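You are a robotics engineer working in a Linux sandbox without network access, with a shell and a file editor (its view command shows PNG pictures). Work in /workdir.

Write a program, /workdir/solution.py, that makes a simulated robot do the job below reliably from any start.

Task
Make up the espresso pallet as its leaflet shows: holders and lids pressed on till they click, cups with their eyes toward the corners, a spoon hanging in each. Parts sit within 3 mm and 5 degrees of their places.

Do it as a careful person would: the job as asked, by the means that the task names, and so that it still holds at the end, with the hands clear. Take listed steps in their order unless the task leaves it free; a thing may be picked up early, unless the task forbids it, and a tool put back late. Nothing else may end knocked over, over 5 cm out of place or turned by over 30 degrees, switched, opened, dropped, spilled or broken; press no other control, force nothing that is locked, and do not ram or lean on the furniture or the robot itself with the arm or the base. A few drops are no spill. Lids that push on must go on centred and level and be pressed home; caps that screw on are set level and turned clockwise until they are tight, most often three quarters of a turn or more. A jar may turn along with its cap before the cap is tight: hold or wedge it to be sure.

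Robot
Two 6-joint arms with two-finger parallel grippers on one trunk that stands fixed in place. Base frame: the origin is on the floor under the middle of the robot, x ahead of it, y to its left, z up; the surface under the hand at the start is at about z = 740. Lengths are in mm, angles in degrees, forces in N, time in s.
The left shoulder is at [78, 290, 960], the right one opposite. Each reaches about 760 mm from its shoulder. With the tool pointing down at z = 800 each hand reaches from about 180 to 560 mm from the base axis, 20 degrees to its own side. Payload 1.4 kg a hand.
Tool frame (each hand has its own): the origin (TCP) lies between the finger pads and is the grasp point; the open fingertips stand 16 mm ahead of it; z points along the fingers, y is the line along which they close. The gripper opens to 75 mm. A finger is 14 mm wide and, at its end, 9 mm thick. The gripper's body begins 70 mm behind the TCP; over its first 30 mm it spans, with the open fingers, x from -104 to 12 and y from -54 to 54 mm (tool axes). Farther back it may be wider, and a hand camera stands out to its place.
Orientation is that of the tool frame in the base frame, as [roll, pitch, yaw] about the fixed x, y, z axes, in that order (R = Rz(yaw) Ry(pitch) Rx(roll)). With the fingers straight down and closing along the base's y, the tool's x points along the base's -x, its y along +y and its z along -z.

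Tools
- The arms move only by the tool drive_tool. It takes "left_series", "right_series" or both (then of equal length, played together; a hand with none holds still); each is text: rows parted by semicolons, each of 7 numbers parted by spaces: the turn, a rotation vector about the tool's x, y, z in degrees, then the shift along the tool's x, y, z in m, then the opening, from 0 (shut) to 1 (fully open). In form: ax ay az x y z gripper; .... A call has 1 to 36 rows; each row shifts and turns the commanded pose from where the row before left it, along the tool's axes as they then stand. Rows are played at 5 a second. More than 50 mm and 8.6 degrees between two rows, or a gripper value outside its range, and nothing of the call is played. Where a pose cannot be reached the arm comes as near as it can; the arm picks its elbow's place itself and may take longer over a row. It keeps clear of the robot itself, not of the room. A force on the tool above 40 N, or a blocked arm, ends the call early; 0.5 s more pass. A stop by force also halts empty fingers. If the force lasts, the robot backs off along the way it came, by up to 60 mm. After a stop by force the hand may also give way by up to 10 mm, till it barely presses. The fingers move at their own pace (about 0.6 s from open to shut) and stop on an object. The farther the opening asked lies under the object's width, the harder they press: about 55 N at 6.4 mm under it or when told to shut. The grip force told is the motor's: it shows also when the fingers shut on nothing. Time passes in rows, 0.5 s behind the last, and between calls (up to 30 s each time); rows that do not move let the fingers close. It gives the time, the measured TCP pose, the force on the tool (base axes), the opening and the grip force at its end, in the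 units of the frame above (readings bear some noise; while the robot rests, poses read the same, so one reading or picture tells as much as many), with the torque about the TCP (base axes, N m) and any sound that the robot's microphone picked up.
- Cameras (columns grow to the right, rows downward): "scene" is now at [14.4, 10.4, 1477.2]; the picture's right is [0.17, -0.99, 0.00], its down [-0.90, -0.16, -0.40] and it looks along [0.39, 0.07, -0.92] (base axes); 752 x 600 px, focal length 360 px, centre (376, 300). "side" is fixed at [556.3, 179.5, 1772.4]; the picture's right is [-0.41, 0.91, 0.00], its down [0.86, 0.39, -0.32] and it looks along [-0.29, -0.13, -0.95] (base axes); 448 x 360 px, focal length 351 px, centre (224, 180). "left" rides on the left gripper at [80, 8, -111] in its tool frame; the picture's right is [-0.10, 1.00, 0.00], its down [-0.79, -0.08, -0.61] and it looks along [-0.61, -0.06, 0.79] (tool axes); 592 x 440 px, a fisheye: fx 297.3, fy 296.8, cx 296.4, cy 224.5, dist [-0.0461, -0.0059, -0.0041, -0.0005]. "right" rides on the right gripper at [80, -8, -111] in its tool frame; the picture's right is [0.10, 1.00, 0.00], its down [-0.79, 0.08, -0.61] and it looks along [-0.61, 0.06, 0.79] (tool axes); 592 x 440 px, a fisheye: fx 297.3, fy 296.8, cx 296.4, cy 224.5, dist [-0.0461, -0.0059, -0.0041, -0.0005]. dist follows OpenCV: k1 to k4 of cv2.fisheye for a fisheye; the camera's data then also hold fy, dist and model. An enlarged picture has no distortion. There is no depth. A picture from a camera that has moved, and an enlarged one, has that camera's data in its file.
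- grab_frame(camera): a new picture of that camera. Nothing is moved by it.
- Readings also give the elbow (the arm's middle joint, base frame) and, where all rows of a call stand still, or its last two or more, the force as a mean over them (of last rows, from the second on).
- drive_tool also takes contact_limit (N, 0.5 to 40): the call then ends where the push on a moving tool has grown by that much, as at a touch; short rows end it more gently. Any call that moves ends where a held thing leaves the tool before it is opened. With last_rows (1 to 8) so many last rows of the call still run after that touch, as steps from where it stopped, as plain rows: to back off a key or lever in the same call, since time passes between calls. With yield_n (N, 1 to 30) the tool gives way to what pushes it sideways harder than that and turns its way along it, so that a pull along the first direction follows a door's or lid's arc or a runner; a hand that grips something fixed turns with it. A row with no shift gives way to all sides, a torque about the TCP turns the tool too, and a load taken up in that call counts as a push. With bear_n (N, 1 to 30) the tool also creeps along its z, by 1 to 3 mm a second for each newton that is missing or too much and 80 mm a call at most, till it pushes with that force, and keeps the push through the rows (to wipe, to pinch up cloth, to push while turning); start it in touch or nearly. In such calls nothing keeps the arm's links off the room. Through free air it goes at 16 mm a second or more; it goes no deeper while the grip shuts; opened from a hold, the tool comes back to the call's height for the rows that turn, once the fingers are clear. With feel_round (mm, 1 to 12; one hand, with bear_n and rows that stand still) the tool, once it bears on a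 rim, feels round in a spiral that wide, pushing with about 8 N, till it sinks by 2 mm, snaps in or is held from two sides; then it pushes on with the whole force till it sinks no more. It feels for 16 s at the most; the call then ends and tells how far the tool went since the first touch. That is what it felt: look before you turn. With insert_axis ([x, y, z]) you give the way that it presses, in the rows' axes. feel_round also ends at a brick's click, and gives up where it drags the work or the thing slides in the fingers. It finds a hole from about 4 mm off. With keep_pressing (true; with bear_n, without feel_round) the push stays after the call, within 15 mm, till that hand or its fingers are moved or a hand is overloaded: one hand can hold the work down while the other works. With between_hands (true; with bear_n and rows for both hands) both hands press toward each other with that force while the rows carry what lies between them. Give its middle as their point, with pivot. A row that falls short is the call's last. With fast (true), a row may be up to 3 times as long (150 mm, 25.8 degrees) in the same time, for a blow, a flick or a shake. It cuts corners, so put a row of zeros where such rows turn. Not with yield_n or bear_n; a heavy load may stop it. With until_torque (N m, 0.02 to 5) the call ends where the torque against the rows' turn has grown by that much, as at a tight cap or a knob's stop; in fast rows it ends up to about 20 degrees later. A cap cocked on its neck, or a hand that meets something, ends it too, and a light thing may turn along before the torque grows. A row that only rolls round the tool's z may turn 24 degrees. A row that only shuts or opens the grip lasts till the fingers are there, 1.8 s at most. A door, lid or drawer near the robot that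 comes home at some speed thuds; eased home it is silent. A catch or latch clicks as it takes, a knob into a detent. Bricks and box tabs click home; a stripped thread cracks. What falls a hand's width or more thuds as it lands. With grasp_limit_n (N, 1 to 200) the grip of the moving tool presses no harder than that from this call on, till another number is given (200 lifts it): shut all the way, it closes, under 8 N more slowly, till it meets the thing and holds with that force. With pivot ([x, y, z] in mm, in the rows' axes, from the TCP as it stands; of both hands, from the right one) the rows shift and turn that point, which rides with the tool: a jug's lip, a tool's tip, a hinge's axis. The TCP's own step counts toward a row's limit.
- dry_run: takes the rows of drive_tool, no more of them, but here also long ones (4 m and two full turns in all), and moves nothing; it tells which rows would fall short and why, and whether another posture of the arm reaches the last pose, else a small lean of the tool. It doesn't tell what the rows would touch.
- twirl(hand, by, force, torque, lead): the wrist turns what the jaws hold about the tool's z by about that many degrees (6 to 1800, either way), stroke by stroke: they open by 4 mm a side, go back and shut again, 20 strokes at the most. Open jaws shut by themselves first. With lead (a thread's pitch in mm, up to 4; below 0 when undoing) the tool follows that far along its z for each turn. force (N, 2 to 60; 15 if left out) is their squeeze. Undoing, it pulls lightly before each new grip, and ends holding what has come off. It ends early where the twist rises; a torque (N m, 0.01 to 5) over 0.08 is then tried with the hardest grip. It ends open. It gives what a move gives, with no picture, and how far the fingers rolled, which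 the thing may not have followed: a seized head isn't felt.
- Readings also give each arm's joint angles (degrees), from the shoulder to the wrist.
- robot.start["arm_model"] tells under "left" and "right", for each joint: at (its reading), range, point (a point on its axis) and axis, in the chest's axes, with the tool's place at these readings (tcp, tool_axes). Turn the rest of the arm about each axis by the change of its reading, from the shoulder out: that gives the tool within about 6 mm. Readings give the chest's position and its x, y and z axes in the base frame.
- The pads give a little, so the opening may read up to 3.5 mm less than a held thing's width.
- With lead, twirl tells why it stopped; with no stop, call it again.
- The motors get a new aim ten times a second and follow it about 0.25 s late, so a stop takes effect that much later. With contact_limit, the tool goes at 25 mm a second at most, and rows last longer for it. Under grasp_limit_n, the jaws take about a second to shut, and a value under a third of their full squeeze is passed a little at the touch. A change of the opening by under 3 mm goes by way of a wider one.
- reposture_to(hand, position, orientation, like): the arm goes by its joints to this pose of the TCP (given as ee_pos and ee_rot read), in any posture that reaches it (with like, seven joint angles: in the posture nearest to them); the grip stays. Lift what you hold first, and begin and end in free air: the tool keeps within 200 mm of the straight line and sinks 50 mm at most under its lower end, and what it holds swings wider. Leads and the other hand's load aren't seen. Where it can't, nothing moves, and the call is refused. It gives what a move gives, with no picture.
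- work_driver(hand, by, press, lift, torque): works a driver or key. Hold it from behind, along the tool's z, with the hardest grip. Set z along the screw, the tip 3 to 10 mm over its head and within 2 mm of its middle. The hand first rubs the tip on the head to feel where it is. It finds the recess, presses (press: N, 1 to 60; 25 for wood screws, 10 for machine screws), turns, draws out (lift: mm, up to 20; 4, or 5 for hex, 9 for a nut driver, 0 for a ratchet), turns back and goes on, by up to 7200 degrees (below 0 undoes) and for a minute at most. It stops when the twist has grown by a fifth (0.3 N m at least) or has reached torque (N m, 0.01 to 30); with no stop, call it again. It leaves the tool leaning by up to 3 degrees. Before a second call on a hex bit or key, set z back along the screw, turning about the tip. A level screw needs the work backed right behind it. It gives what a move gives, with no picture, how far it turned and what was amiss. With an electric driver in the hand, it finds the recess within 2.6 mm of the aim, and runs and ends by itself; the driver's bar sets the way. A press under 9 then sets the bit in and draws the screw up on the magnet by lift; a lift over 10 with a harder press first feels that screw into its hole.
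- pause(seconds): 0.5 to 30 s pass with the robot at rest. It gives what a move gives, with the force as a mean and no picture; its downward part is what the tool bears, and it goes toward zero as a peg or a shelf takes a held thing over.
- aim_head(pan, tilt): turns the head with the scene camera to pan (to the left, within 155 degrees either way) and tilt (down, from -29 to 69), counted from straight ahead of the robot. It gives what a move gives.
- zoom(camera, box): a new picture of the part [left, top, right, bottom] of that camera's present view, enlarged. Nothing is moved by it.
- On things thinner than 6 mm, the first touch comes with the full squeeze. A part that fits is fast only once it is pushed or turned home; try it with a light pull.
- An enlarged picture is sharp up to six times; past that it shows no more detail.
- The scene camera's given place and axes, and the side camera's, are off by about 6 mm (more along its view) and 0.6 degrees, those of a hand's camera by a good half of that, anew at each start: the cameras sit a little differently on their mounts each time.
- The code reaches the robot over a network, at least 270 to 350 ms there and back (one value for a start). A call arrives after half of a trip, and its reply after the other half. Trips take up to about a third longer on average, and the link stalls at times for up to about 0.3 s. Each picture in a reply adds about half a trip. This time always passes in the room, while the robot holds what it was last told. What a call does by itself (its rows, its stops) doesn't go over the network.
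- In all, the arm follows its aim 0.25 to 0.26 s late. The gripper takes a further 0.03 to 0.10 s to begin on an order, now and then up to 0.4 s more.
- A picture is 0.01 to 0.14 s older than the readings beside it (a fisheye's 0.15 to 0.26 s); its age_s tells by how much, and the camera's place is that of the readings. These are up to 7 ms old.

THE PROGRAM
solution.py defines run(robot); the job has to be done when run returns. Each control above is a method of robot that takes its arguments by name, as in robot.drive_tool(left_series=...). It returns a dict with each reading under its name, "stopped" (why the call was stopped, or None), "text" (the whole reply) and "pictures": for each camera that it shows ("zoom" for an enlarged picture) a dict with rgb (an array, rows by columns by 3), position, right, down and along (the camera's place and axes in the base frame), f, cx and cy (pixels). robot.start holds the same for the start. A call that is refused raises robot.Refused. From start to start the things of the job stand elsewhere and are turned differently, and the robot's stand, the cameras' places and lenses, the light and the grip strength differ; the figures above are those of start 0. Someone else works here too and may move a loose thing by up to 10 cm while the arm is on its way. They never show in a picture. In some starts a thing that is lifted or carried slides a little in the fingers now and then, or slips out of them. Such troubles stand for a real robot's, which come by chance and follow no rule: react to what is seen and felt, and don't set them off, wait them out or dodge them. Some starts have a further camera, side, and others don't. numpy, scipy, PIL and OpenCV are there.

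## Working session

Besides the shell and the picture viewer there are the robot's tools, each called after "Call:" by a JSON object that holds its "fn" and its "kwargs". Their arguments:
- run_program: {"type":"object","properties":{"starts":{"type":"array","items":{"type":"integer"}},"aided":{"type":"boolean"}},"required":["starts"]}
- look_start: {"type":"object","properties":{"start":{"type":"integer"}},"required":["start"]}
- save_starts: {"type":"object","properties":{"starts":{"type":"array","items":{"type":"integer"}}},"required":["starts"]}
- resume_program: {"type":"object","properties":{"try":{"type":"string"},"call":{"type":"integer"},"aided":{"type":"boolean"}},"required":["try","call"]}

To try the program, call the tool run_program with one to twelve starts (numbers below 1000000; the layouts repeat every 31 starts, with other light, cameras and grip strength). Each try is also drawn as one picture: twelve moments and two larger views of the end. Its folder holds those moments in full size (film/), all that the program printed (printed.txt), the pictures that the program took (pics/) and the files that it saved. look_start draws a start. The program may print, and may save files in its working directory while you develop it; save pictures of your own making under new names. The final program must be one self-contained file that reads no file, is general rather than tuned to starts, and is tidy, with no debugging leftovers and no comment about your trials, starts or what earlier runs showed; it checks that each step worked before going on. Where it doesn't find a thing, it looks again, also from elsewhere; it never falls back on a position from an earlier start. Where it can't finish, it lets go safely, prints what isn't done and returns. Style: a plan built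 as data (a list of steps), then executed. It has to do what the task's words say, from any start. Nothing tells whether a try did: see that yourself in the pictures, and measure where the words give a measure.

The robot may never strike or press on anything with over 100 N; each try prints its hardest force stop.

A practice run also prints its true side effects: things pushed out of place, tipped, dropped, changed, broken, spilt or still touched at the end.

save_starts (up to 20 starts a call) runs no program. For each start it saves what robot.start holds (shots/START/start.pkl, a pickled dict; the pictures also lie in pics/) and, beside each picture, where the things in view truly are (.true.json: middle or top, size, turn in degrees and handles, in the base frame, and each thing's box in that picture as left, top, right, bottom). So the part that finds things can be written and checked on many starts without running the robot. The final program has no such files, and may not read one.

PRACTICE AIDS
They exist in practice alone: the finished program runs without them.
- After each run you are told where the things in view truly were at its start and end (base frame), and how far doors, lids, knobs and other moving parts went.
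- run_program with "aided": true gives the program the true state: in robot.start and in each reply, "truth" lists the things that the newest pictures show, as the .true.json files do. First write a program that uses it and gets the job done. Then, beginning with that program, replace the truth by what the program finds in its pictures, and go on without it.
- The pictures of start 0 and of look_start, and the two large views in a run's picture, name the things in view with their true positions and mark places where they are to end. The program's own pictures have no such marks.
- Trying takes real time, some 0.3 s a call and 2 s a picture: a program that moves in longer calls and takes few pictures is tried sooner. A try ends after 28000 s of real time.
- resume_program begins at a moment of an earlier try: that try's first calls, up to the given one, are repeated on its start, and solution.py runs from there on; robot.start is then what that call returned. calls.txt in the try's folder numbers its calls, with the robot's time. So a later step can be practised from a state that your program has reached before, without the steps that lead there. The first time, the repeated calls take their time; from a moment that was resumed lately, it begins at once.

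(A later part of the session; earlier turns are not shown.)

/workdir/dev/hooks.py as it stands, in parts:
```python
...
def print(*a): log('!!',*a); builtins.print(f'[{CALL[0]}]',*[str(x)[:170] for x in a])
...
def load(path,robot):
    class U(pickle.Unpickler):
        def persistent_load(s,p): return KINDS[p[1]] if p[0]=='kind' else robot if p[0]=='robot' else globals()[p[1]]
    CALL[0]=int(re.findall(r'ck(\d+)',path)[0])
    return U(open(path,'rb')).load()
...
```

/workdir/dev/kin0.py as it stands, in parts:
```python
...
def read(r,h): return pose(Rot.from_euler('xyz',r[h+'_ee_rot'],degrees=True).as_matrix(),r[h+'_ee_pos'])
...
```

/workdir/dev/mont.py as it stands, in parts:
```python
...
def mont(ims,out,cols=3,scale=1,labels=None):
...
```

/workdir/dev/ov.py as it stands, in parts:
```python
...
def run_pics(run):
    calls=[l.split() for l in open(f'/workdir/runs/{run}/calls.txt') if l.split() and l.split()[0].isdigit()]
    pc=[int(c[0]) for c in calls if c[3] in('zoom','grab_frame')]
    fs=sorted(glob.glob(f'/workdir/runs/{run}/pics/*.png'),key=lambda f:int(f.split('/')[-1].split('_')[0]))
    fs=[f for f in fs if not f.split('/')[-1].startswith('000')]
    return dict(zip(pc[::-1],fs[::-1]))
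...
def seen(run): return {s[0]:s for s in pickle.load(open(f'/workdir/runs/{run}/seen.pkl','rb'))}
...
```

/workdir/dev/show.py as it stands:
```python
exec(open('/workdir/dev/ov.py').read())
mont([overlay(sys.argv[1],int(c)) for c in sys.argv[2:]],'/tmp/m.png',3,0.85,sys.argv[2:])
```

```bash
cd /workdir && sed -n '/^\[494\]/,/^\[640\]/p' runs/017_start1/log.txt | cut -c1-175
```

```text
[494] refit spoon True [430. 64.8 852.5] y-51.9 t8.2 d[-2.2 3.4 0.4 1.4] 0.65/48 0.27/15 0.61/45
[494] inspect >>>> spoon None [-4. 0.3 0.5 -0.3 -7.6 1.4] fast False truth [([430.0, 64.0, 823.0], 129.0, 6)] 
[494] #### checkpoint 13 the spoon at the second corner
[494] choose ==== right spoon [531.8 -217.5] h0 p16 -> [297.8 78. 849.6] base cup drop 0 cost 5.5 t1050.5 cpu290 
[499] refit rack True [517.5 -159.1 736.4] y10.9 t0.2 d[-3.1 2.6 -3.6 -0.5] 0.91/322 0.91/320 0.91/320
[500] refit spoon True [527.9 -215. 811.9] y11.0 t0.2 d[-0.1 -0. 0. 0.1] 0.90/66 0.92/67
[502] refit rack True [516.6 -157.4 737. ] y11.1 t0.3 d[-0.9 1.6 0.6 0.2] 0.92/319 0.91/316 0.91/317
[503] refit spoon True [527.2 -213.2 812.7] y11.2 t0.2 d[0.1 -0.1 0.2 -0. ] 0.87/55 0.89/56
[505] refit rack True [516.6 -157.7 737.1] y11.0 t0.2 d[0. -0.3 0.1 -0. ] 0.91/346 0.91/347
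[506] refit spoon True [527.1 -213.8 812.7] y11.1 t0.2 d[-0.1 -0.2 -0.1 -0. ] 0.94/67 0.94/67
[510] stays rack True 0.87/205
[511] sight_load spoon w16.6 t0.5 d[-0.1 0.3 -0.4 0.3 0. -0.1] 0.62/61 0.62/62 0.59/62 0.94/80
[513] refit plate True [372.7 140.5 767.7] y-6.9 t0.5 d[-1.4 2.7 0.7 0.2] 0.86/676 0.87/680 0.86/1042
[514] refit cup True [325.9 103.1 772.5] y-141.9 t0.6 d[-0.1 -0.1 0.2 0.4] 0.94/116 0.97/72 0.92/194
[515] sight_load spoon w16.6 t0.3 d[0. 0. -0. 0. 0. -0.] 0.95/81 0.95/81
[518] refit plate True [372.3 140.4 767.2] y-6.9 t0.5 d[-0.4 -0.1 -0.5 -0. ] 0.85/630 0.86/996
[519] refit cup True [325.5 102.7 772.1] y-141.9 t0.6 d[-0. -0.3 0.1 -0. ] 0.92/90 0.94/68 0.94/178
[520] sight_load spoon w16.6 t0.8 d[0. -0. -0. 0. 0.1 -0. ] 0.69/68 0.65/67 0.63/66 0.90/77
[522] refit plate True [372.4 140.4 767.5] y-6.9 t0.5 d[0.2 0. 0.3 -0. ] 0.84/617 0.85/991
[523] refit cup True [325.6 102.6 772.4] y-141.9 t0.6 d[-0. -0.2 0. 0. ] 0.96/87 1.00/64 0.97/169
[524] sight_load spoon w16.6 t0.7 d[-0. 0. -0. 0. -0.1 -0. ] 0.68/67 0.61/62 0.52/55 0.94/80
[525] line_up n13 (0, 0) [0.2 0. 59.9 0.1 -0.1 0. ] 
[534] lower [0.2 -0. 46.5 0.2 -0.2 -0. ] 
[535] refit plate True [372.6 139.8 767.3] y-7.0 t0.5 d[0.2 -0.5 -0.2 -0.1] 0.80/600 0.81/944
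[536] refit cup True [325.7 102.2 772.3] y-142.0 t0.5 d[-0. 0.1 0. 0.1] 0.96/86 1.00/57 0.97/151
[537] sight_load spoon w16.6 t0.8 d[0. 0. -0. -0. 0. 0.] 0.65/64 0.64/66 0.52/54 0.91/68
[544] lower [-0. -0. 1.1 0.2 -0.3 0.1] 
[544] seat spoon True n19 
[546] choose ==== left spoon [296.2 79.5] h180 p8 -> [312.9 217.5 849.1] base cup drop 15 cost 5.3 t1135.6 cpu307 
[552] refit plate True [371.8 136.6 766.3] y-6.7 t0.8 d[-0.8 -3.2 -0.7 0.3] 0.70/411 0.71/415 0.75/624
[553] refit cup True [325.2 98.9 772.7] y-143.7 t0.6 d[0. 0.1 0.1 -2.1] 0.68/161 0.87/34 0.82/286
[554] refit spoon True [292.3 78.4 847. ] y34.9 t5.9 d[-3.3 0.6 -3.4 -1.4] 0.60/45 0.35/29 0.63/46
[556] refit plate True [370.9 138.6 767.1] y-6.9 t0.6 d[-0.9 2. 0.8 -0.2] 0.75/223 0.75/223 0.73/295
[557] refit cup True [324.3 101.2 773.2] y-143.9 t0.4 d[0.1 0.2 0. 0. ] 0.78/101 0.00/0 0.74/156
[558] refit spoon False [291.4 79.8 847.3] y34.6 t6.3 d[0. 0. 0. 0.] 0.26/9
[558] !! Trouble with the spoon at the second corner: the spoon is not to be seen.
[562] choose ==== left spoon [290.6 79.9] h0 p8 -> [311.1 216.1 849.1] base cup drop 15 cost 5.3 t1178.6 cpu315 
[566] refit plate True [371.9 137. 767.6] y-6.6 t0.6 d[1. -1.6 0.6 0.2] 0.69/405 0.70/411 0.79/613
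[567] refit cup True [325.3 99.6 773.7] y-142.3 t0.4 d[-0.1 0.1 -0.1 1.4] 0.67/149 0.85/28 0.80/244
[568] refit spoon True [294.5 77.3 850.1] y37.6 t5.0 d[-1.4 -0. -1.1 -0.1] 0.58/38 0.31/26 0.68/49
[570] refit plate True [373.2 139. 767.4] y-6.6 t0.2 d[1.3 2. -0.1 0. ] 0.77/550 0.78/555 0.81/838
[571] refit cup True [326.3 101.1 773.2] y-142.7 t0.2 d[-0.2 -0.4 0.1 -0.5] 0.61/105 0.91/31 0.74/194
[572] refit spoon True [295.8 79.2 849.8] y36.8 t5.4 d[0.6 0.4 0.4 -0.3] 0.55/32 0.55/32
[575] refit plate True [373.1 138.8 767.2] y-6.7 t0.2 d[-0. -0.2 -0.2 -0.1] 0.78/513 0.80/753
[576] refit cup True [326.1 100.9 773.1] y-142.8 t0.3 d[-0.1 -0.1 0.1 0. ] 0.56/84 0.98/44 0.74/175
[577] refit spoon False [295.4 79. 849.7] y36.8 t5.4 d[0. 0. 0. 0.] 0.44/28
[581] stays cup False 0.26/21
[582]  drive {'contact_limit': 20} F [-0.7, -0.1, 2.3] z 861.2 w 16.5  
[584] !! Trouble with the spoon at the second corner: the spoon does not come out of the cup.
[588] choose ==== left spoon [295.4 78.7] h180 p0 -> [313.1 216.2 849.1] base cup drop 8 cost 5.5 t1235.0 cpu326 
[590] refit plate True [371.9 136.2 765.7] y-7.0 t1.3 d[-1.2 -2.6 -1.3 -0.3] 0.66/384 0.65/382 0.72/598
[591] refit cup True [324.9 99. 772.6] y-145.0 t1.0 d[0.1 0.3 -0. -1.9] 0.64/151 0.91/30 0.74/257
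[592] refit spoon True [292.9 76.9 850.9] y34.9 t3.3 d[-2. -2. 0.4 -0.1] 0.58/42 0.22/18 0.59/42
[594] refit plate True [371.8 139.7 766.8] y-6.7 t0.7 d[-0.1 3.5 1.1 0.4] 0.72/209 0.71/205 0.64/271
[595] refit cup True [325.1 102.1 773.2] y-144.6 t0.3 d[0.1 0. -0. 0. ] 0.76/102 0.00/0 0.64/153
[596] refit spoon True [294. 79.5 850.7] y35.3 t3.7 d[0.7 0.9 -0.5 0.1] 0.80/28 0.80/28
[598] refit plate True [371.5 139.4 766.9] y-6.7 t0.8 d[-0.3 -0.3 0.1 -0. ] 0.74/229 0.70/308
[599] refit cup True [324.9 101.9 773.4] y-144.6 t0.4 d[0.1 0.1 -0. 0. ] 0.92/119 0.00/0 0.81/176
[600] refit spoon True [294. 79.4 850.7] y35.4 t3.7 d[0.1 0.1 -0.1 0.1] 0.73/27 0.76/28
[605] stays cup True 1.00/93
[606] sight_load spoon w16.6 t4.2 d[-0.1 0. -0.5 -2.3 -0. -0.1] 0.41/33 0.34/33 0.35/36 0.94/60
[608] refit plate True [369.8 140.2 765.6] y-6.7 t0.8 d[-1.7 0.8 -1.3 -0.1] 0.90/477 0.91/481 0.83/764
[609] refit cup True [332.6 188.9 771.2] y128.2 t0.8 d[-0.2 0.4 0.1 -0.1] 0.98/80 1.00/73 1.00/164
[610] sight_load spoon w16.6 t0.5 d[-0.1 -0. -0.1 -0. 0.1 -0. ] 0.64/52 0.44/47 0.40/44 0.95/61
[613] refit plate True [369.5 139.7 765.7] y-6.8 t0.9 d[-0.4 -0.5 0. -0.1] 0.88/472 0.86/764
[614] refit cup True [332.3 188.7 771.4] y128.2 t1.0 d[-0.1 0.3 0.1 0. ] 0.97/72 1.00/63 0.96/134
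[615] sight_load spoon w16.6 t0.9 d[-0.2 -0.1 -0.1 0. 0. -0. ] 0.51/41 0.39/41 0.39/42 0.92/59
[616] line_up n9 (0, 0) [-0.3 0.9 59.8 0.2 0. 0.1] 
[625] lower [-0.5 1.2 45.7 0.2 0. 0.1] 
[626] refit plate True [369.5 139.2 765.7] y-6.9 t1.1 d[0.1 -0.6 0.1 -0. ] 0.88/465 0.85/731
[627] refit cup True [332.2 188.3 771.7] y128.1 t1.2 d[-0.2 0.1 0. -0. ] 0.90/62 0.98/57 0.92/108
[628] sight_load spoon w16.6 t1.0 d[-0. -0.1 -0. 0. 0. -0. ] 0.36/37 0.37/37 0.39/41 0.91/51
[633] lower [-1.4 0.1 8.6 0.2 0.3 0.3] 
[633] seat spoon True n17 
[637] refit plate True [373. 139. 766.7] y-6.5 t1.1 d[3.5 -0.1 -0.3 0.3] 0.58/334 0.63/365 0.65/527
[638] refit cup True [335.9 187.1 772.7] y129.7 t0.9 d[0.5 -0.9 0.1 1.3] 0.66/153 0.65/26 0.78/265
[639] refit spoon True [315.4 211.4 851.4] y128.8 t3.3 d[3. -3.1 0.8 -0.8] 0.39/27 0.44/27 0.50/37
[639] inspect >>>> spoon None [-4.3 -0.3 0.8 0.2 -2.5 -0.8] fast False truth [([312.0, 214.0, 823.0], -46.0, 1)] 
[639] #### checkpoint 14 the spoon at the fourth corner
[639] choose ==== right spoon [513. -139.1] h0 p45 -> [450.7 201.4 849.3] base cup drop 15 cost 9.3 t1323.4 cpu348 
[645] refit rack True [517.9 -159.7 737.4] y10.7 t0.3 d[1.3 -2. -2.6 -0.3] 0.82/268 0.82/267 0.82/268
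[646] refit spoon True [513.9 -141. 812.6] y10.9 t0.4 d[-0.1 0.1 -0. 0.2] 0.95/70 0.95/70
[649] refit rack True [517.5 -159.1 737.9] y10.7 t0.5 d[-0.5 0.6 0.5 -0. ] 0.91/376 0.91/374 0.91/375
[650] refit spoon True [513.3 -140.6 813.2] y10.8 t0.5 d[0. -0. -0. -0.1] 1.00/96 1.00/96
[652] refit rack True [516.5 -157.9 737.7] y10.8 t0.7 d[-0.9 1.2 -0.2 0.1] 0.90/398 0.89/394
[653] refit spoon True [512.2 -139.5 813.1] y10.9 t0.7 d[0.1 -0.2 0.1 -0. ] 0.97/102 0.97/102
[657] stays rack True 0.86/218
[658] sight_load spoon w17.0 t0.7 d[-0.9 0.5 -0.5 -0.3 0.1 0.4] 0.97/104 0.96/102
[660] refit plate True [376.1 141.4 768.9] y-6.2 t1.2 d[3.1 2.4 1.9 0.3] 0.91/123 0.90/123 0.90/175
[661] refit cup True [424.7 180.7 775.2] y39.2 t1.1 d[0.1 0.2 -0. -0. ] 0.98/84 0.00/0 0.99/145
[662] sight_load spoon w17.0 t0.6 d[-0. 0. -0. -0. 0. 0.] 0.72/81 0.71/81 0.67/77 0.93/99
[665] refit plate True [374.8 141.2 768.7] y-6.2 t1.2 d[-1.3 -0.2 -0.2 0. ] 0.78/149 0.83/210
[666] refit cup True [423.8 180.6 774.7] y39.3 t1.2 d[0.4 0.1 -0. -0. ] 0.90/114 0.00/0 0.94/172
[667] sight_load spoon w17.0 t1.2 d[-0. 0. 0. -0. -0. 0.] 0.88/84 0.83/81 0.79/81 0.94/93
[669] refit plate True [375. 141. 768.7] y-6.0 t1.3 d[0.2 -0.2 -0. 0.2] 0.77/163 0.82/227
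[670] refit cup True [424. 180.6 774.9] y39.4 t1.4 d[0.2 0.1 0.1 -0. ] 0.91/115 0.00/0 0.93/169
[671] sight_load spoon w17.0 t1.2 d[-0. 0. 0. -0. -0. 0.] 0.92/80 0.88/80 0.85/80 0.93/83
[673] refit plate True [375. 141.1 768.8] y-6.0 t1.3 d[-0. 0. 0.1 0. ] 0.78/160 0.82/219
[674] refit cup True [424. 180.7 774.9] y39.5 t1.4 d[0. -0. 0. -0.] 0.91/116 0.00/0 0.93/171
[675] sight_load spoon w17.0 t1.6 d[-0. 0. 0. -0. -0. 0.] 0.91/82 0.86/81 0.82/80 0.94/87
[676] line_up n17 (0, 0) [0.9 0.9 61.2 0.2 -0.3 0. ] 
[685] lower [-0.1 -0. 46.1 0.1 -0.1 -0. ] 
[686] refit plate True [374.5 141.3 768. ] y-5.9 t1.3 d[-0.5 0.3 -0.7 0.1] 0.73/169 0.75/227
[687] refit cup True [423.6 181. 774.3] y39.6 t1.5 d[0.1 -0. 0.1 -0. ] 0.92/114 0.00/0 0.94/164
[688] sight_load spoon w17.0 t12.6 d[-1. 0.1 0.9 0.5 14. -0.7] SLID 0.94/65 0.90/63 0.93/67 0.94/64
[688] seat spoon False n12 
[690] refit plate True [374.8 141. 768.2] y-6.0 t1.1 d[0.3 -0.3 0.1 -0.2] 0.78/144 0.78/143 0.83/203
[691] refit cup True [423.9 180.6 774.1] y39.4 t1.3 d[-0.1 -0. -0. -0. ] 0.90/108 0.00/0 0.94/165
[692] sight_load spoon w17.0 t2.7 d[1.2 -0.1 -0.9 -0.8 -14.8 0.6] SLID 0.74/76 0.59/64 0.50/56 0.93/94
[694] refit plate True [373.4 141.9 768.2] y-6.0 t1.1 d[-1.4 0.9 0. 0. ] 0.80/163 0.85/228
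[695] refit cup True [422.6 181.5 774.1] y39.5 t1.3 d[0.1 0. 0. -0. ] 0.90/113 0.00/0 0.93/169
[696] sight_load spoon w17.0 t1.4 d[-0. 0. -0. -0. 0. 0.] 0.89/80 0.84/79 0.81/79 0.91/86
[698] refit plate True [372.6 142.5 768.4] y-6.0 t1.1 d[-0.7 0.6 0.2 -0. ] 0.80/169 0.83/230
[699] refit cup True [422. 182.1 774.3] y39.5 t1.3 d[0.2 0. 0.1 -0. ] 0.91/115 0.00/0 0.94/171
[700] sight_load spoon w17.0 t1.1 d[-0. 0. 0. -0. -0. 0.] 0.91/80 0.87/79 0.80/75 0.90/82
[702] refit plate True [372.7 142.3 768.1] y-5.8 t1.1 d[0.1 -0.2 -0.2 0.1] 0.80/165 0.85/230
[703] refit cup True [422. 182. 774.2] y39.6 t1.3 d[0. -0. 0. -0.] 0.89/114 0.00/0 0.92/169
[704] sight_load spoon w17.0 t1.2 d[0. 0. 0. -0. 0. 0.] 0.91/82 0.87/81 0.79/77 0.91/85
[705] line_up n16 (0, 0) [-0.7 0.5 57.4 -0.1 0.1 -0. ] 
[713] lower [-1.5 0.8 45.1 -0.1 -0. -0. ] 
[714] refit plate True [372.6 142.4 767.4] y-6.5 t1.8 d[-0.1 0.1 -0.7 -0.6] 0.64/152 0.68/212
[715] refit cup True [421.9 181.1 774.5] y39.0 t1.9 d[-0.4 -0.4 0.1 0. ] 0.84/107 0.00/0 0.92/163
[716] sight_load spoon w17.0 t1.3 d[0. -0. 0. -0. 0. 0.] 0.92/60 0.85/56 0.90/60 0.93/62
[721] lower [-1.6 2.3 15.4 -0. 0.5 0.7] 
[721] seat spoon True n16 
[726] refit plate False [372.6 142.4 767. ] y-6.5 t0.0 d[0. 0. 0. -0.] 0.35/165 0.41/190
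[726] inspect >>>> spoon EXC [-0. 0. -0. 0. 0. 0.] fast False truth [([445.0, 198.0, 823.0], -141.0, 3)] 
[726] !! Trouble with the spoon at the fourth corner: the plate is not where it was.
[733] search_for Head plate [(([372., 139.]), -7)] 
[735] refit plate True [371.1 138.9 764.5] y-6.0 t1.9 d[-1. -0.3 -2.5 0.8] 0.52/320 0.52/321 0.59/469
[736] refit cup True [420. 178. 771.8] y40.3 t1.9 d[-0. -0. 0.1 0.9] 0.53/123 0.69/24 0.69/221
[737] refit spoon True [445.5 199.5 850.2] y38.6 t3.4 d[-1.2 -0.5 -0.1 -1.7] 0.38/30 0.43/28 0.79/57
[737] inspect >>>> spoon None [-1.2 0.4 -0. -0.1 -1.5 -1.7] fast False truth [([445.0, 198.0, 823.0], -141.0, 3)] 
[737] #### checkpoint 15 the spoon at the first corner
[737] choose ==== right spoon [520.1 -176.5] h0 p16 -> [294.5 78.4 849.7] base cup drop 0 cost 5.4 t1498.8 cpu402 
[743] refit rack True [517.8 -159.6 736.7] y10.9 t0.2 d[1.2 -1.7 -3.3 0.1] 0.84/220 0.84/220 0.84/220
[744] refit spoon True [521. -178.2 812. ] y11.0 t0.3 d[-0.1 0.1 0. 0.1] 0.92/68 0.92/68
[747] refit rack True [517.2 -159.2 737.7] y11.0 t0.3 d[-0.5 0.4 1. 0.1] 0.89/224 0.89/227 0.88/224
[748] refit spoon True [520.4 -177.8 813. ] y11.1 t0.4 d[-0. 0. 0. -0.] 0.89/58 0.89/58
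[751] refit rack True [516.9 -158.3 737.6] y11.1 t0.2 d[-0.3 1. -0.1 0.1] 0.89/233 0.88/232
[752] refit spoon True [520.1 -176.8 813. ] y11.2 t0.3 d[-0. -0. 0.1 -0. ] 0.88/65 0.92/66
[757] stays rack True 0.86/127
[758] sight_load spoon w16.4 t1.8 d[0.8 0.3 -0.9 -1.9 -0.5 0.5] 0.59/58 0.59/58 0.54/56 0.93/77
[761] refit plate True [374.6 139.2 767.9] y-7.0 t0.5 d[3.5 0.3 0.9 -1.1] 0.71/600 0.72/603 0.74/905
[762] refit cup True [327.7 101.7 773. ] y-143.2 t0.9 d[0. -0.2 -0. 1.9] 0.94/105 1.00/74 0.96/200
[763] sight_load spoon w16.4 t0.2 d[0. 0. -0. -0. 0. 0.] 0.70/68 0.59/60 0.54/57 0.93/77
[765] refit plate True [373.6 139.5 767.9] y-7.0 t0.5 d[-0.9 0.3 0.1 0.1] 0.69/569 0.74/902
[766] refit cup True [326.7 101.9 773. ] y-143.1 t0.9 d[-0.1 -0. 0. 0. ] 0.97/89 0.99/66 0.99/182
[767] sight_load spoon w16.4 t0.9 d[-0. -0. -0. 0. -0. -0.] 0.65/62 0.49/49 0.59/62 0.95/79
[769] refit plate True [373.7 139.5 767.4] y-7.0 t0.4 d[0.1 0. -0.5 -0.1] 0.72/587 0.74/906
[770] refit cup True [326.7 101.8 772.7] y-143.1 t0.8 d[-0. -0.1 0. -0. ] 0.95/90 0.99/68 0.97/188
[771] sight_load spoon w16.4 t1.1 d[0. -0. -0. -0. -0. 0.] 0.68/66 0.64/63 0.62/65 0.94/78
[772] line_up n12 (0, 0) [0.3 -0.5 59.6 0.1 -0.2 -0.1] 
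[782] lower [0.7 -1.5 46.5 -0. -0.3 0. ] 
[783] refit plate True [373.6 139. 767.4] y-6.8 t0.7 d[-0.1 -0.5 -0. 0.2] 0.67/571 0.71/887
[784] refit cup True [326.4 101.4 772.5] y-142.1 t0.9 d[-0.2 0.2 0. 0.8] 0.94/83 1.00/61 0.97/161
[785] sight_load spoon w16.4 t1.0 d[0. 0. 0. -0. -0. 0.] 0.65/64 0.63/62 0.64/67 0.92/67
[791]  drive  F [0.5, 3.4, 10.8] z 866.2 w 16.4  
[792] lower [0.2 0.3 6.4 0. -0.3 -0.9] 
[792] seat spoon True n20 
[797] refit plate True [373.3 140. 766.1] y-6.8 t1.2 d[-0.4 1. -0.9 0. ] 0.58/363 0.60/375 0.60/491
[798] refit cup True [326.3 102. 771.2] y-142.1 t1.2 d[0.2 -0.3 0.1 -0. ] 0.56/129 0.36/13 0.50/159
[799] refit spoon True [292.4 77.4 848.2] y36.8 t7.6 d[-4.3 -0.3 0.2 -1.1] 0.51/32 0.34/30 0.69/44
[799] inspect >>>> spoon None [3.6 -2.5 0.2 10.4 -0.4 178.7] fast False truth [([291.0, 80.0, 823.0], -147.0, 9)] 
[799] #### checkpoint 16 the spoon at the first corner
[802] refit plate True [372.7 140.2 766. ] y-6.8 t1.2 d[-0.5 0.2 -1. -0. ] 0.64/401 0.65/407 0.65/540
[803] refit cup True [326. 102.2 771.3] y-142.1 t1.2 d[0.2 -0.1 0.1 0. ] 0.70/161 0.40/14 0.61/195
[804] refit spoon True [292. 77.7 848.1] y36.8 t7.4 d[-4.3 -0.2 0.1 -1.1] 0.48/30 0.36/32 0.70/45
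[804] inspect >>>> spoon None [3.5 -2.5 0.1 10. -0.5 178.7] fast False truth [([291.0, 80.0, 823.0], -147.0, 9)] 
[804] #### checkpoint 17 the spoon at the fourth corner
[807] refit plate False [372.7 140.2 767. ] y-6.8 t0.0 d[0. 0. 0. -0.] 0.45/204 0.45/206
[807] inspect >>>> spoon EXC [-1.2 0.4 -0. -0.1 -1.5 -1.7] fast False truth [([445.0, 198.0, 823.0], -141.0, 4)] 
[807] !! Trouble with the spoon at the fourth corner: the plate is not where it was.
[814] search_for Head plate [(([372., 139.]), -7)] 
[816] refit plate True [371.3 139.4 764.9] y-6.0 t2.0 d[-0.7 0.3 -2.1 0.7] 0.53/321 0.53/327 0.61/483
[817] refit cup True [420.1 178.4 772.3] y40.3 t1.9 d[-0.2 -0.1 0. 0. ] 0.54/122 0.40/18 0.68/215
[818] refit spoon True [445.3 199.5 851.1] y38.4 t5.1 d[-1.3 -0.9 0.2 -1.8] 0.42/34 0.38/24 0.73/55
[818] inspect >>>> spoon None [-1.6 0.2 0.3 0.3 -3.1 -1.8] fast False truth [([445.0, 198.0, 823.0], -141.0, 4)] 
[818] #### checkpoint 18 the spoon at the second corner
[821] refit plate False [371.3 139.4 767. ] y-6.0 t0.0 d[0. 0. 0. 0.] 0.51/323 0.47/295
[821] inspect >>>> spoon EXC [-4.3 -0.3 0.8 0.2 -2.5 -0.8] fast False truth [([312.0, 214.0, 823.0], -46.0, 2)] 
[821] !! Trouble with the spoon at the second corner: the plate is not where it was.
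[827] search_for Head plate [(([372., 139.]), -7)] 
[829] refit plate False [372. 139.1 767. ] y-6.7 t0.0 d[0. 0. 0. -0.] 0.50/312 0.49/307
[829] inspect >>>> spoon EXC [-4.3 -0.3 0.8 0.2 -2.5 -0.8] fast False truth [([312.0, 214.0, 823.0], -46.0, 2)] 
[829] !! Trouble with the spoon at the second corner: the plate is not where it was.
[835] search_for Head plate [(([372., 139.]), -7)] 
[837] refit plate False [372. 139.1 767. ] y-6.7 t0.0 d[0. 0. 0. 0.] 0.48/305 0.47/300
[837] inspect >>>> spoon EXC [-4.3 -0.3 0.8 0.2 -2.5 -0.8] fast False truth [([312.0, 214.0, 823.0], -46.0, 2)] 
[837] !! Trouble with the spoon at the second corner: the plate is not where it was.
[837] !! Stopped: the spoon at the second corner could not be done.
[841] END t 1732.3 cpu 467.668764154
[841] !! The pallet is made up.
```

```bash
cd /workdir && python3 dev/show.py 017_start1 726 735 821 797 799 552
```

```text
(no output)
```

View /tmp/m.png

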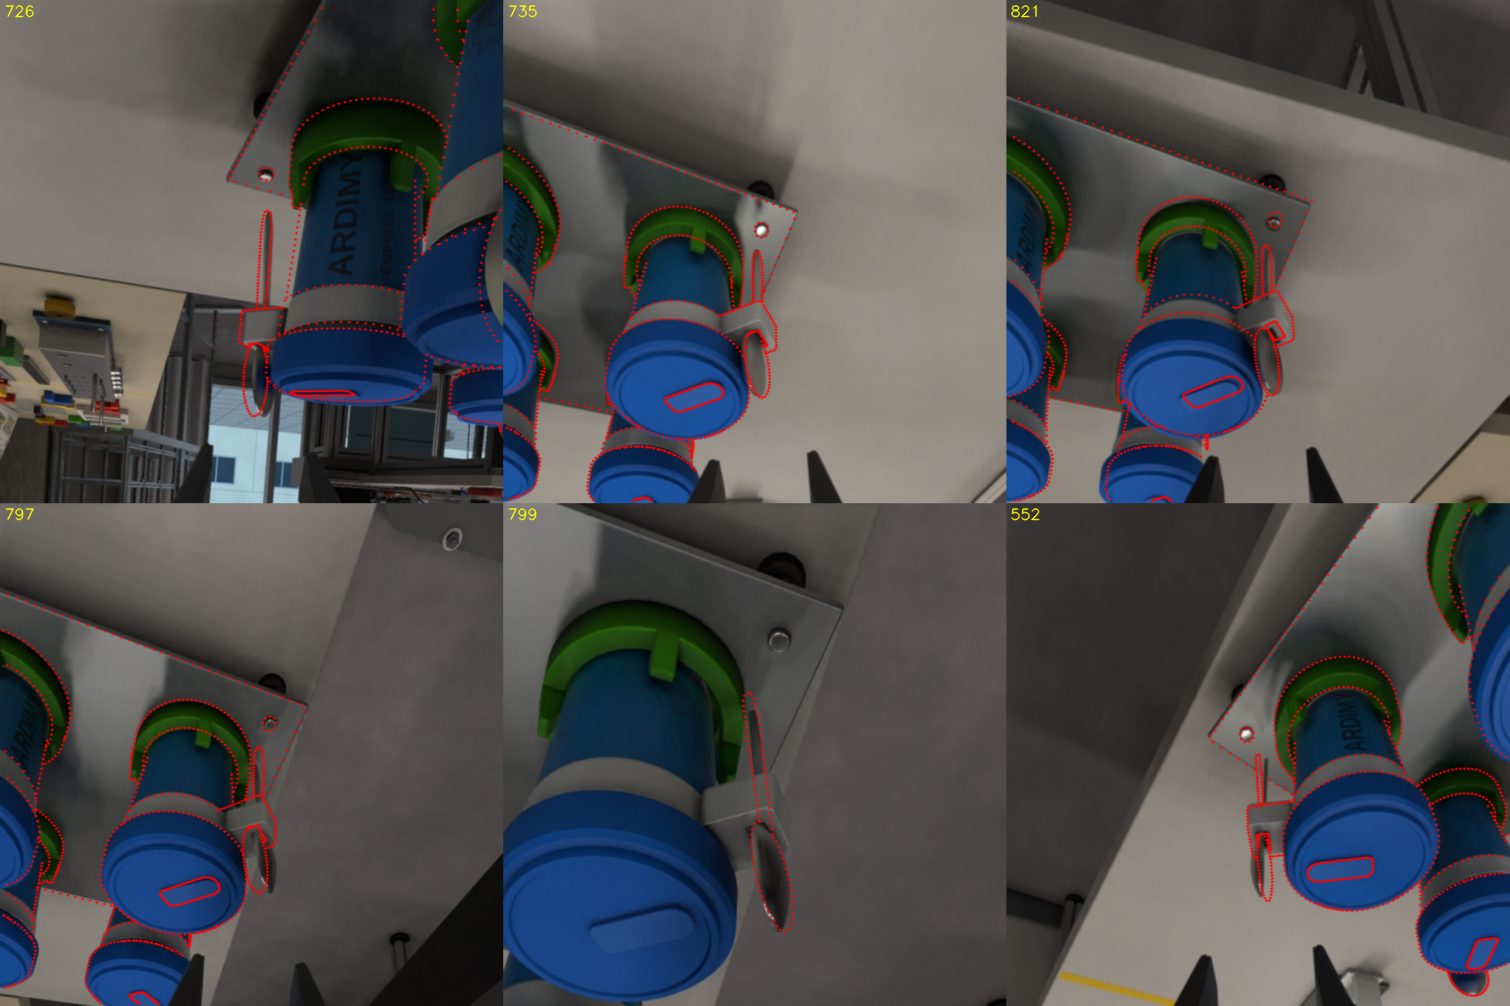

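```bash
cd /workdir && for r in 010_start9 011_start9 012_start9 013_start3 013_start9 014_start3 014_start9 015_start3 015_start9 016_start9; do echo "# $r"; grep -E '>>>> spoon|==== .* spoon' runs/$r/log.txt | sed -E 's/choose ====/==/; s/inspect >>>>/>>/; s/ fast False//' | cut -c1-150 | head -14; done; python3 - <<'E'
import pickle
for run in ('017_start1','017_start4'):
    S=pickle.load(open(f'/workdir/runs/{run}/seen.pkl','rb')); last={}
    print(run)
    for s in S:
        for t in s[9]:
            if 'spoon' in t['name']:
                k=(round(t['centre'][0]/12),round(t['centre'][1]/12),round(t['centre'][2]/8))
                v=(tuple(t['centre']),t['yaw'],t['tilt'])
                if t['centre'][2]<826 and last.get(k)!=v: last[k]=v; print(f'  {s[0]}:{[int(x) for x in v[0]]} y{v[1]:.0f} t{v[2]}',end=';')
    print()
E
```

```text
# 010_start9
# 011_start9
# 012_start9
# 013_start3
[413] next_move ==== left spoon [551.5 -35. ] h0 p38 -> [399.7 42.1 855.6] base cup drop 9 cost 7.0 t761.3 
[433] next_move ==== left spoon [548.6 -72.9] h0 p45 -> [399.7 42.1 855.6] base cup drop 22 cost 8.0 t775.4 
[454] next_move ==== left spoon [545.8 -110.8] h0 p45 -> [399.7 42.1 855.6] base cup drop 22 cost 10.1 t811.5 
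[486] next_move ==== right spoon [549. -152.1] h0 p38 -> [397.4 177.7 854.1] base cup drop 9 cost 7.0 t881.7 
# 013_start9
# 014_start3
[561] == left spoon [547.7 -34.2] h0 p38 -> [393. 31.6 849.1] base cup drop 9 cost 6.8 t1032.7 cpu196 
[832] == left spoon [540.2 -75.6] h0 p45 -> [396. 30.2 849.7] base cup drop 16 cost 7.8 t1479.0 cpu233 
[1107] == left spoon [524.3 -105.4] h0 p45 -> [395.9 30.3 849.7] base cup drop 16 cost 8.6 t1930.3 cpu270 
[1562] == right spoon [513.6 -141.4] h0 p16 -> [255.7 31.9 849.4] base cup drop 1 cost 5.4 t2597.9 cpu335 
[1615] == left spoon [257.9 40.4] h180 p8 -> [397.4 38. 849.9] base cup drop 1 cost 5.1 t2678.3 cpu350 
# 014_start9
[504] == right spoon [492.6 -155.9] h0 p31 -> [242.2 180.1 849.1] base cup drop 9 cost 6.6 t968.5 cpu189 
[852] == right spoon [492.7 -159.2] h0 p38 -> [243.6 184.1 849.6] base cup drop 9 cost 6.6 t1409.1 cpu256 
[1234] == left spoon [332.8 -58.5] h180 p8 -> [244.4 179.9 849.6] base cup drop 16 cost 5.1 t3994.6 cpu2055 
[1273] == left spoon [369.3 -68.7] h180 p8 -> [244.4 179.9 849.6] base cup drop 16 cost 5.6 t4221.2 cpu2141 
[1311] == left spoon [332.9 -58.4] h180 p24 -> [244.4 179.9 849.6] base cup drop 16 cost 6.2 t4455.0 cpu2236 
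# 015_start3
# 015_start9
# 016_start9
017_start1
  61:[504, -103, 789] y-169 t0;  61:[511, -141, 789] y-169 t0;  61:[519, -178, 789] y-169 t0;  61:[526, -215, 789] y-169 t0;  463:[526, -216, 789] y-169 t0;  492:[430, 64, 823] y129 t6;  511:[512, -141, 789] y-169 t0;  552:[294, 77, 823] y-145 t5;  590:[294, 78, 823] y-143 t5;  637:[312, 214, 823] y-46 t1;  658:[519, -178, 789] y-169 t1;  686:[312, 214, 823] y-46 t2;  726:[445, 198, 823] y-141 t3;  797:[445, 198, 823] y-141 t4;  797:[291, 80, 823] y-147 t9;
017_start4
  62:[619, 5, 789] y-179 t0;  62:[619, -33, 789] y-179 t0;  62:[620, -71, 789] y-179 t0;  62:[621, -109, 789] y-179 t0;  436:[619, -33, 789] y-179 t1;  466:[424, 237, 823] y-129 t1;  485:[620, -71, 789] y-179 t1;  485:[621, -109, 789] y-179 t1;  513:[432, 101, 823] y138 t4;  569:[425, 237, 823] y-129 t2;  569:[432, 101, 823] y138 t5;  569:[293, 95, 823] y-128 t4;  605:[425, 238, 823] y-129 t2;  614:[425, 238, 823] y-128 t3;  614:[432, 101, 823] y138 t6;  614:[287, 232, 823] y-41 t6;  672:[292, 94, 823] y-131 t7;grep: runs/010_start9/log.txt: No such file or directory
grep: runs/011_start9/log.txt: No such file or directory
grep: runs/012_start9/log.txt: No such file or directory
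grep: runs/015_start3/log.txt: No such file or directory
grep: runs/015_start9/log.txt: No such file or directory
grep: runs/016_start9/log.txt: No such file or directory
```

View /workdir/start0/pics/000_scene.png

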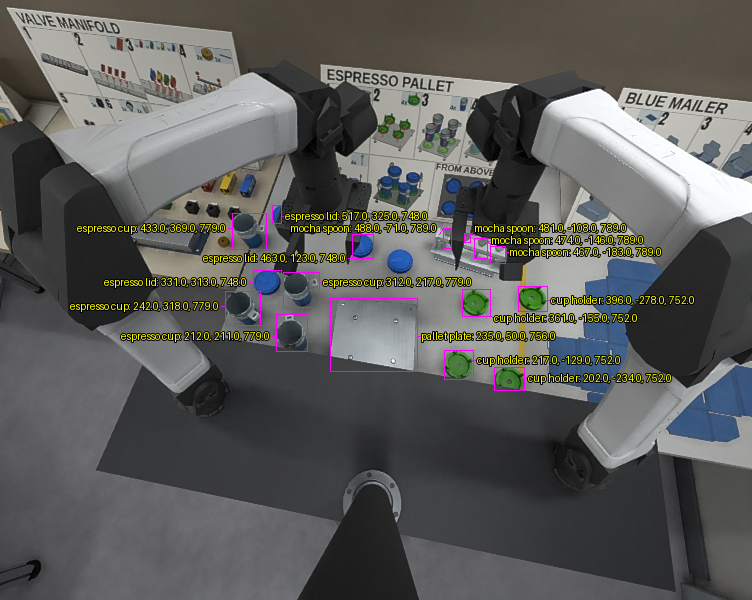

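```bash
cd /workdir && grep -E 'refit (rack|spoon)' runs/017_start4/log.txt | cut -c1-60 | tail -22 | tr '\n' ';'; python3 - <<'E'
exec(open('/workdir/dev/ov.py').read())
R=run_pics('017_start4')
cs=[c for c,s in seen('017_start4').items() if s[2]=='rack'][-3:]+[674,684,689]
mont([cv2.imread(R[c])[...,::-1] for c in cs],'/tmp/m.png',3,0.85,cs)
E
```

```text
[515] refit spoon True [429.5 105.6 852.4] y-42.8 t5.8 d[-2.;[522] refit rack True [619.7 -50. 738.4] y1.3 t0.6 d[-3.7 0.;[523] refit spoon True [620.9 -106.8 814.4] y1.4 t0.6 d[0.6 ;[526] refit rack True [621.3 -48.2 739.9] y1.2 t0.7 d[1.6 1.;[527] refit spoon True [621.9 -105. 815.2] y1.3 t0.7 d[-0.3 ;[530] refit rack True [620.7 -48. 739.4] y1.1 t0.6 d[-0.6 0.;[531] refit spoon True [621.3 -104.8 814.7] y1.1 t0.6 d[-0. ;[571] refit spoon True [292.4 96.7 851.9] y46.3 t3.8 d[-1. -;[575] refit spoon True [290.7 96.4 850.1] y46.9 t4.5 d[0.4 -;[580] refit spoon True [291. 96.1 850.5] y47.3 t4.5 d[0.2 0.;[616] refit spoon True [288.6 237.8 850. ] y139.1 t0.6 d[-0.;[623] refit rack True [620.7 -49.3 740. ] y0.8 t0.6 d[-0. -1;[624] refit spoon True [620.5 -68.3 815.2] y0.8 t0.6 d[0.3 -;[627] refit rack True [621.5 -47.9 740.5] y0.8 t0.6 d[0.8 1.;[628] refit spoon True [621.4 -67. 815.8] y0.9 t0.7 d[0.1 -0;[631] refit rack True [621.1 -48.1 739.9] y0.7 t0.6 d[-0.4 -;[632] refit spoon True [620.9 -67. 815.1] y0.8 t0.7 d[-0. -0;[674] refit spoon True [287.2 97.2 848.3] y49.7 t6.3 d[-1.4 ;[679] refit spoon True [286.8 97.3 849.4] y49.4 t9.0 d[-1.6 ;[684] refit spoon True [287.6 237.4 854.9] y139.4 t5.4 d[2.2;[689] refit spoon True [428.1 107.5 852.8] y-43.7 t7.1 d[-2.;[694] refit spoon True [423.4 246.1 850.1] y46.9 t7.2 d[-0.4;
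```

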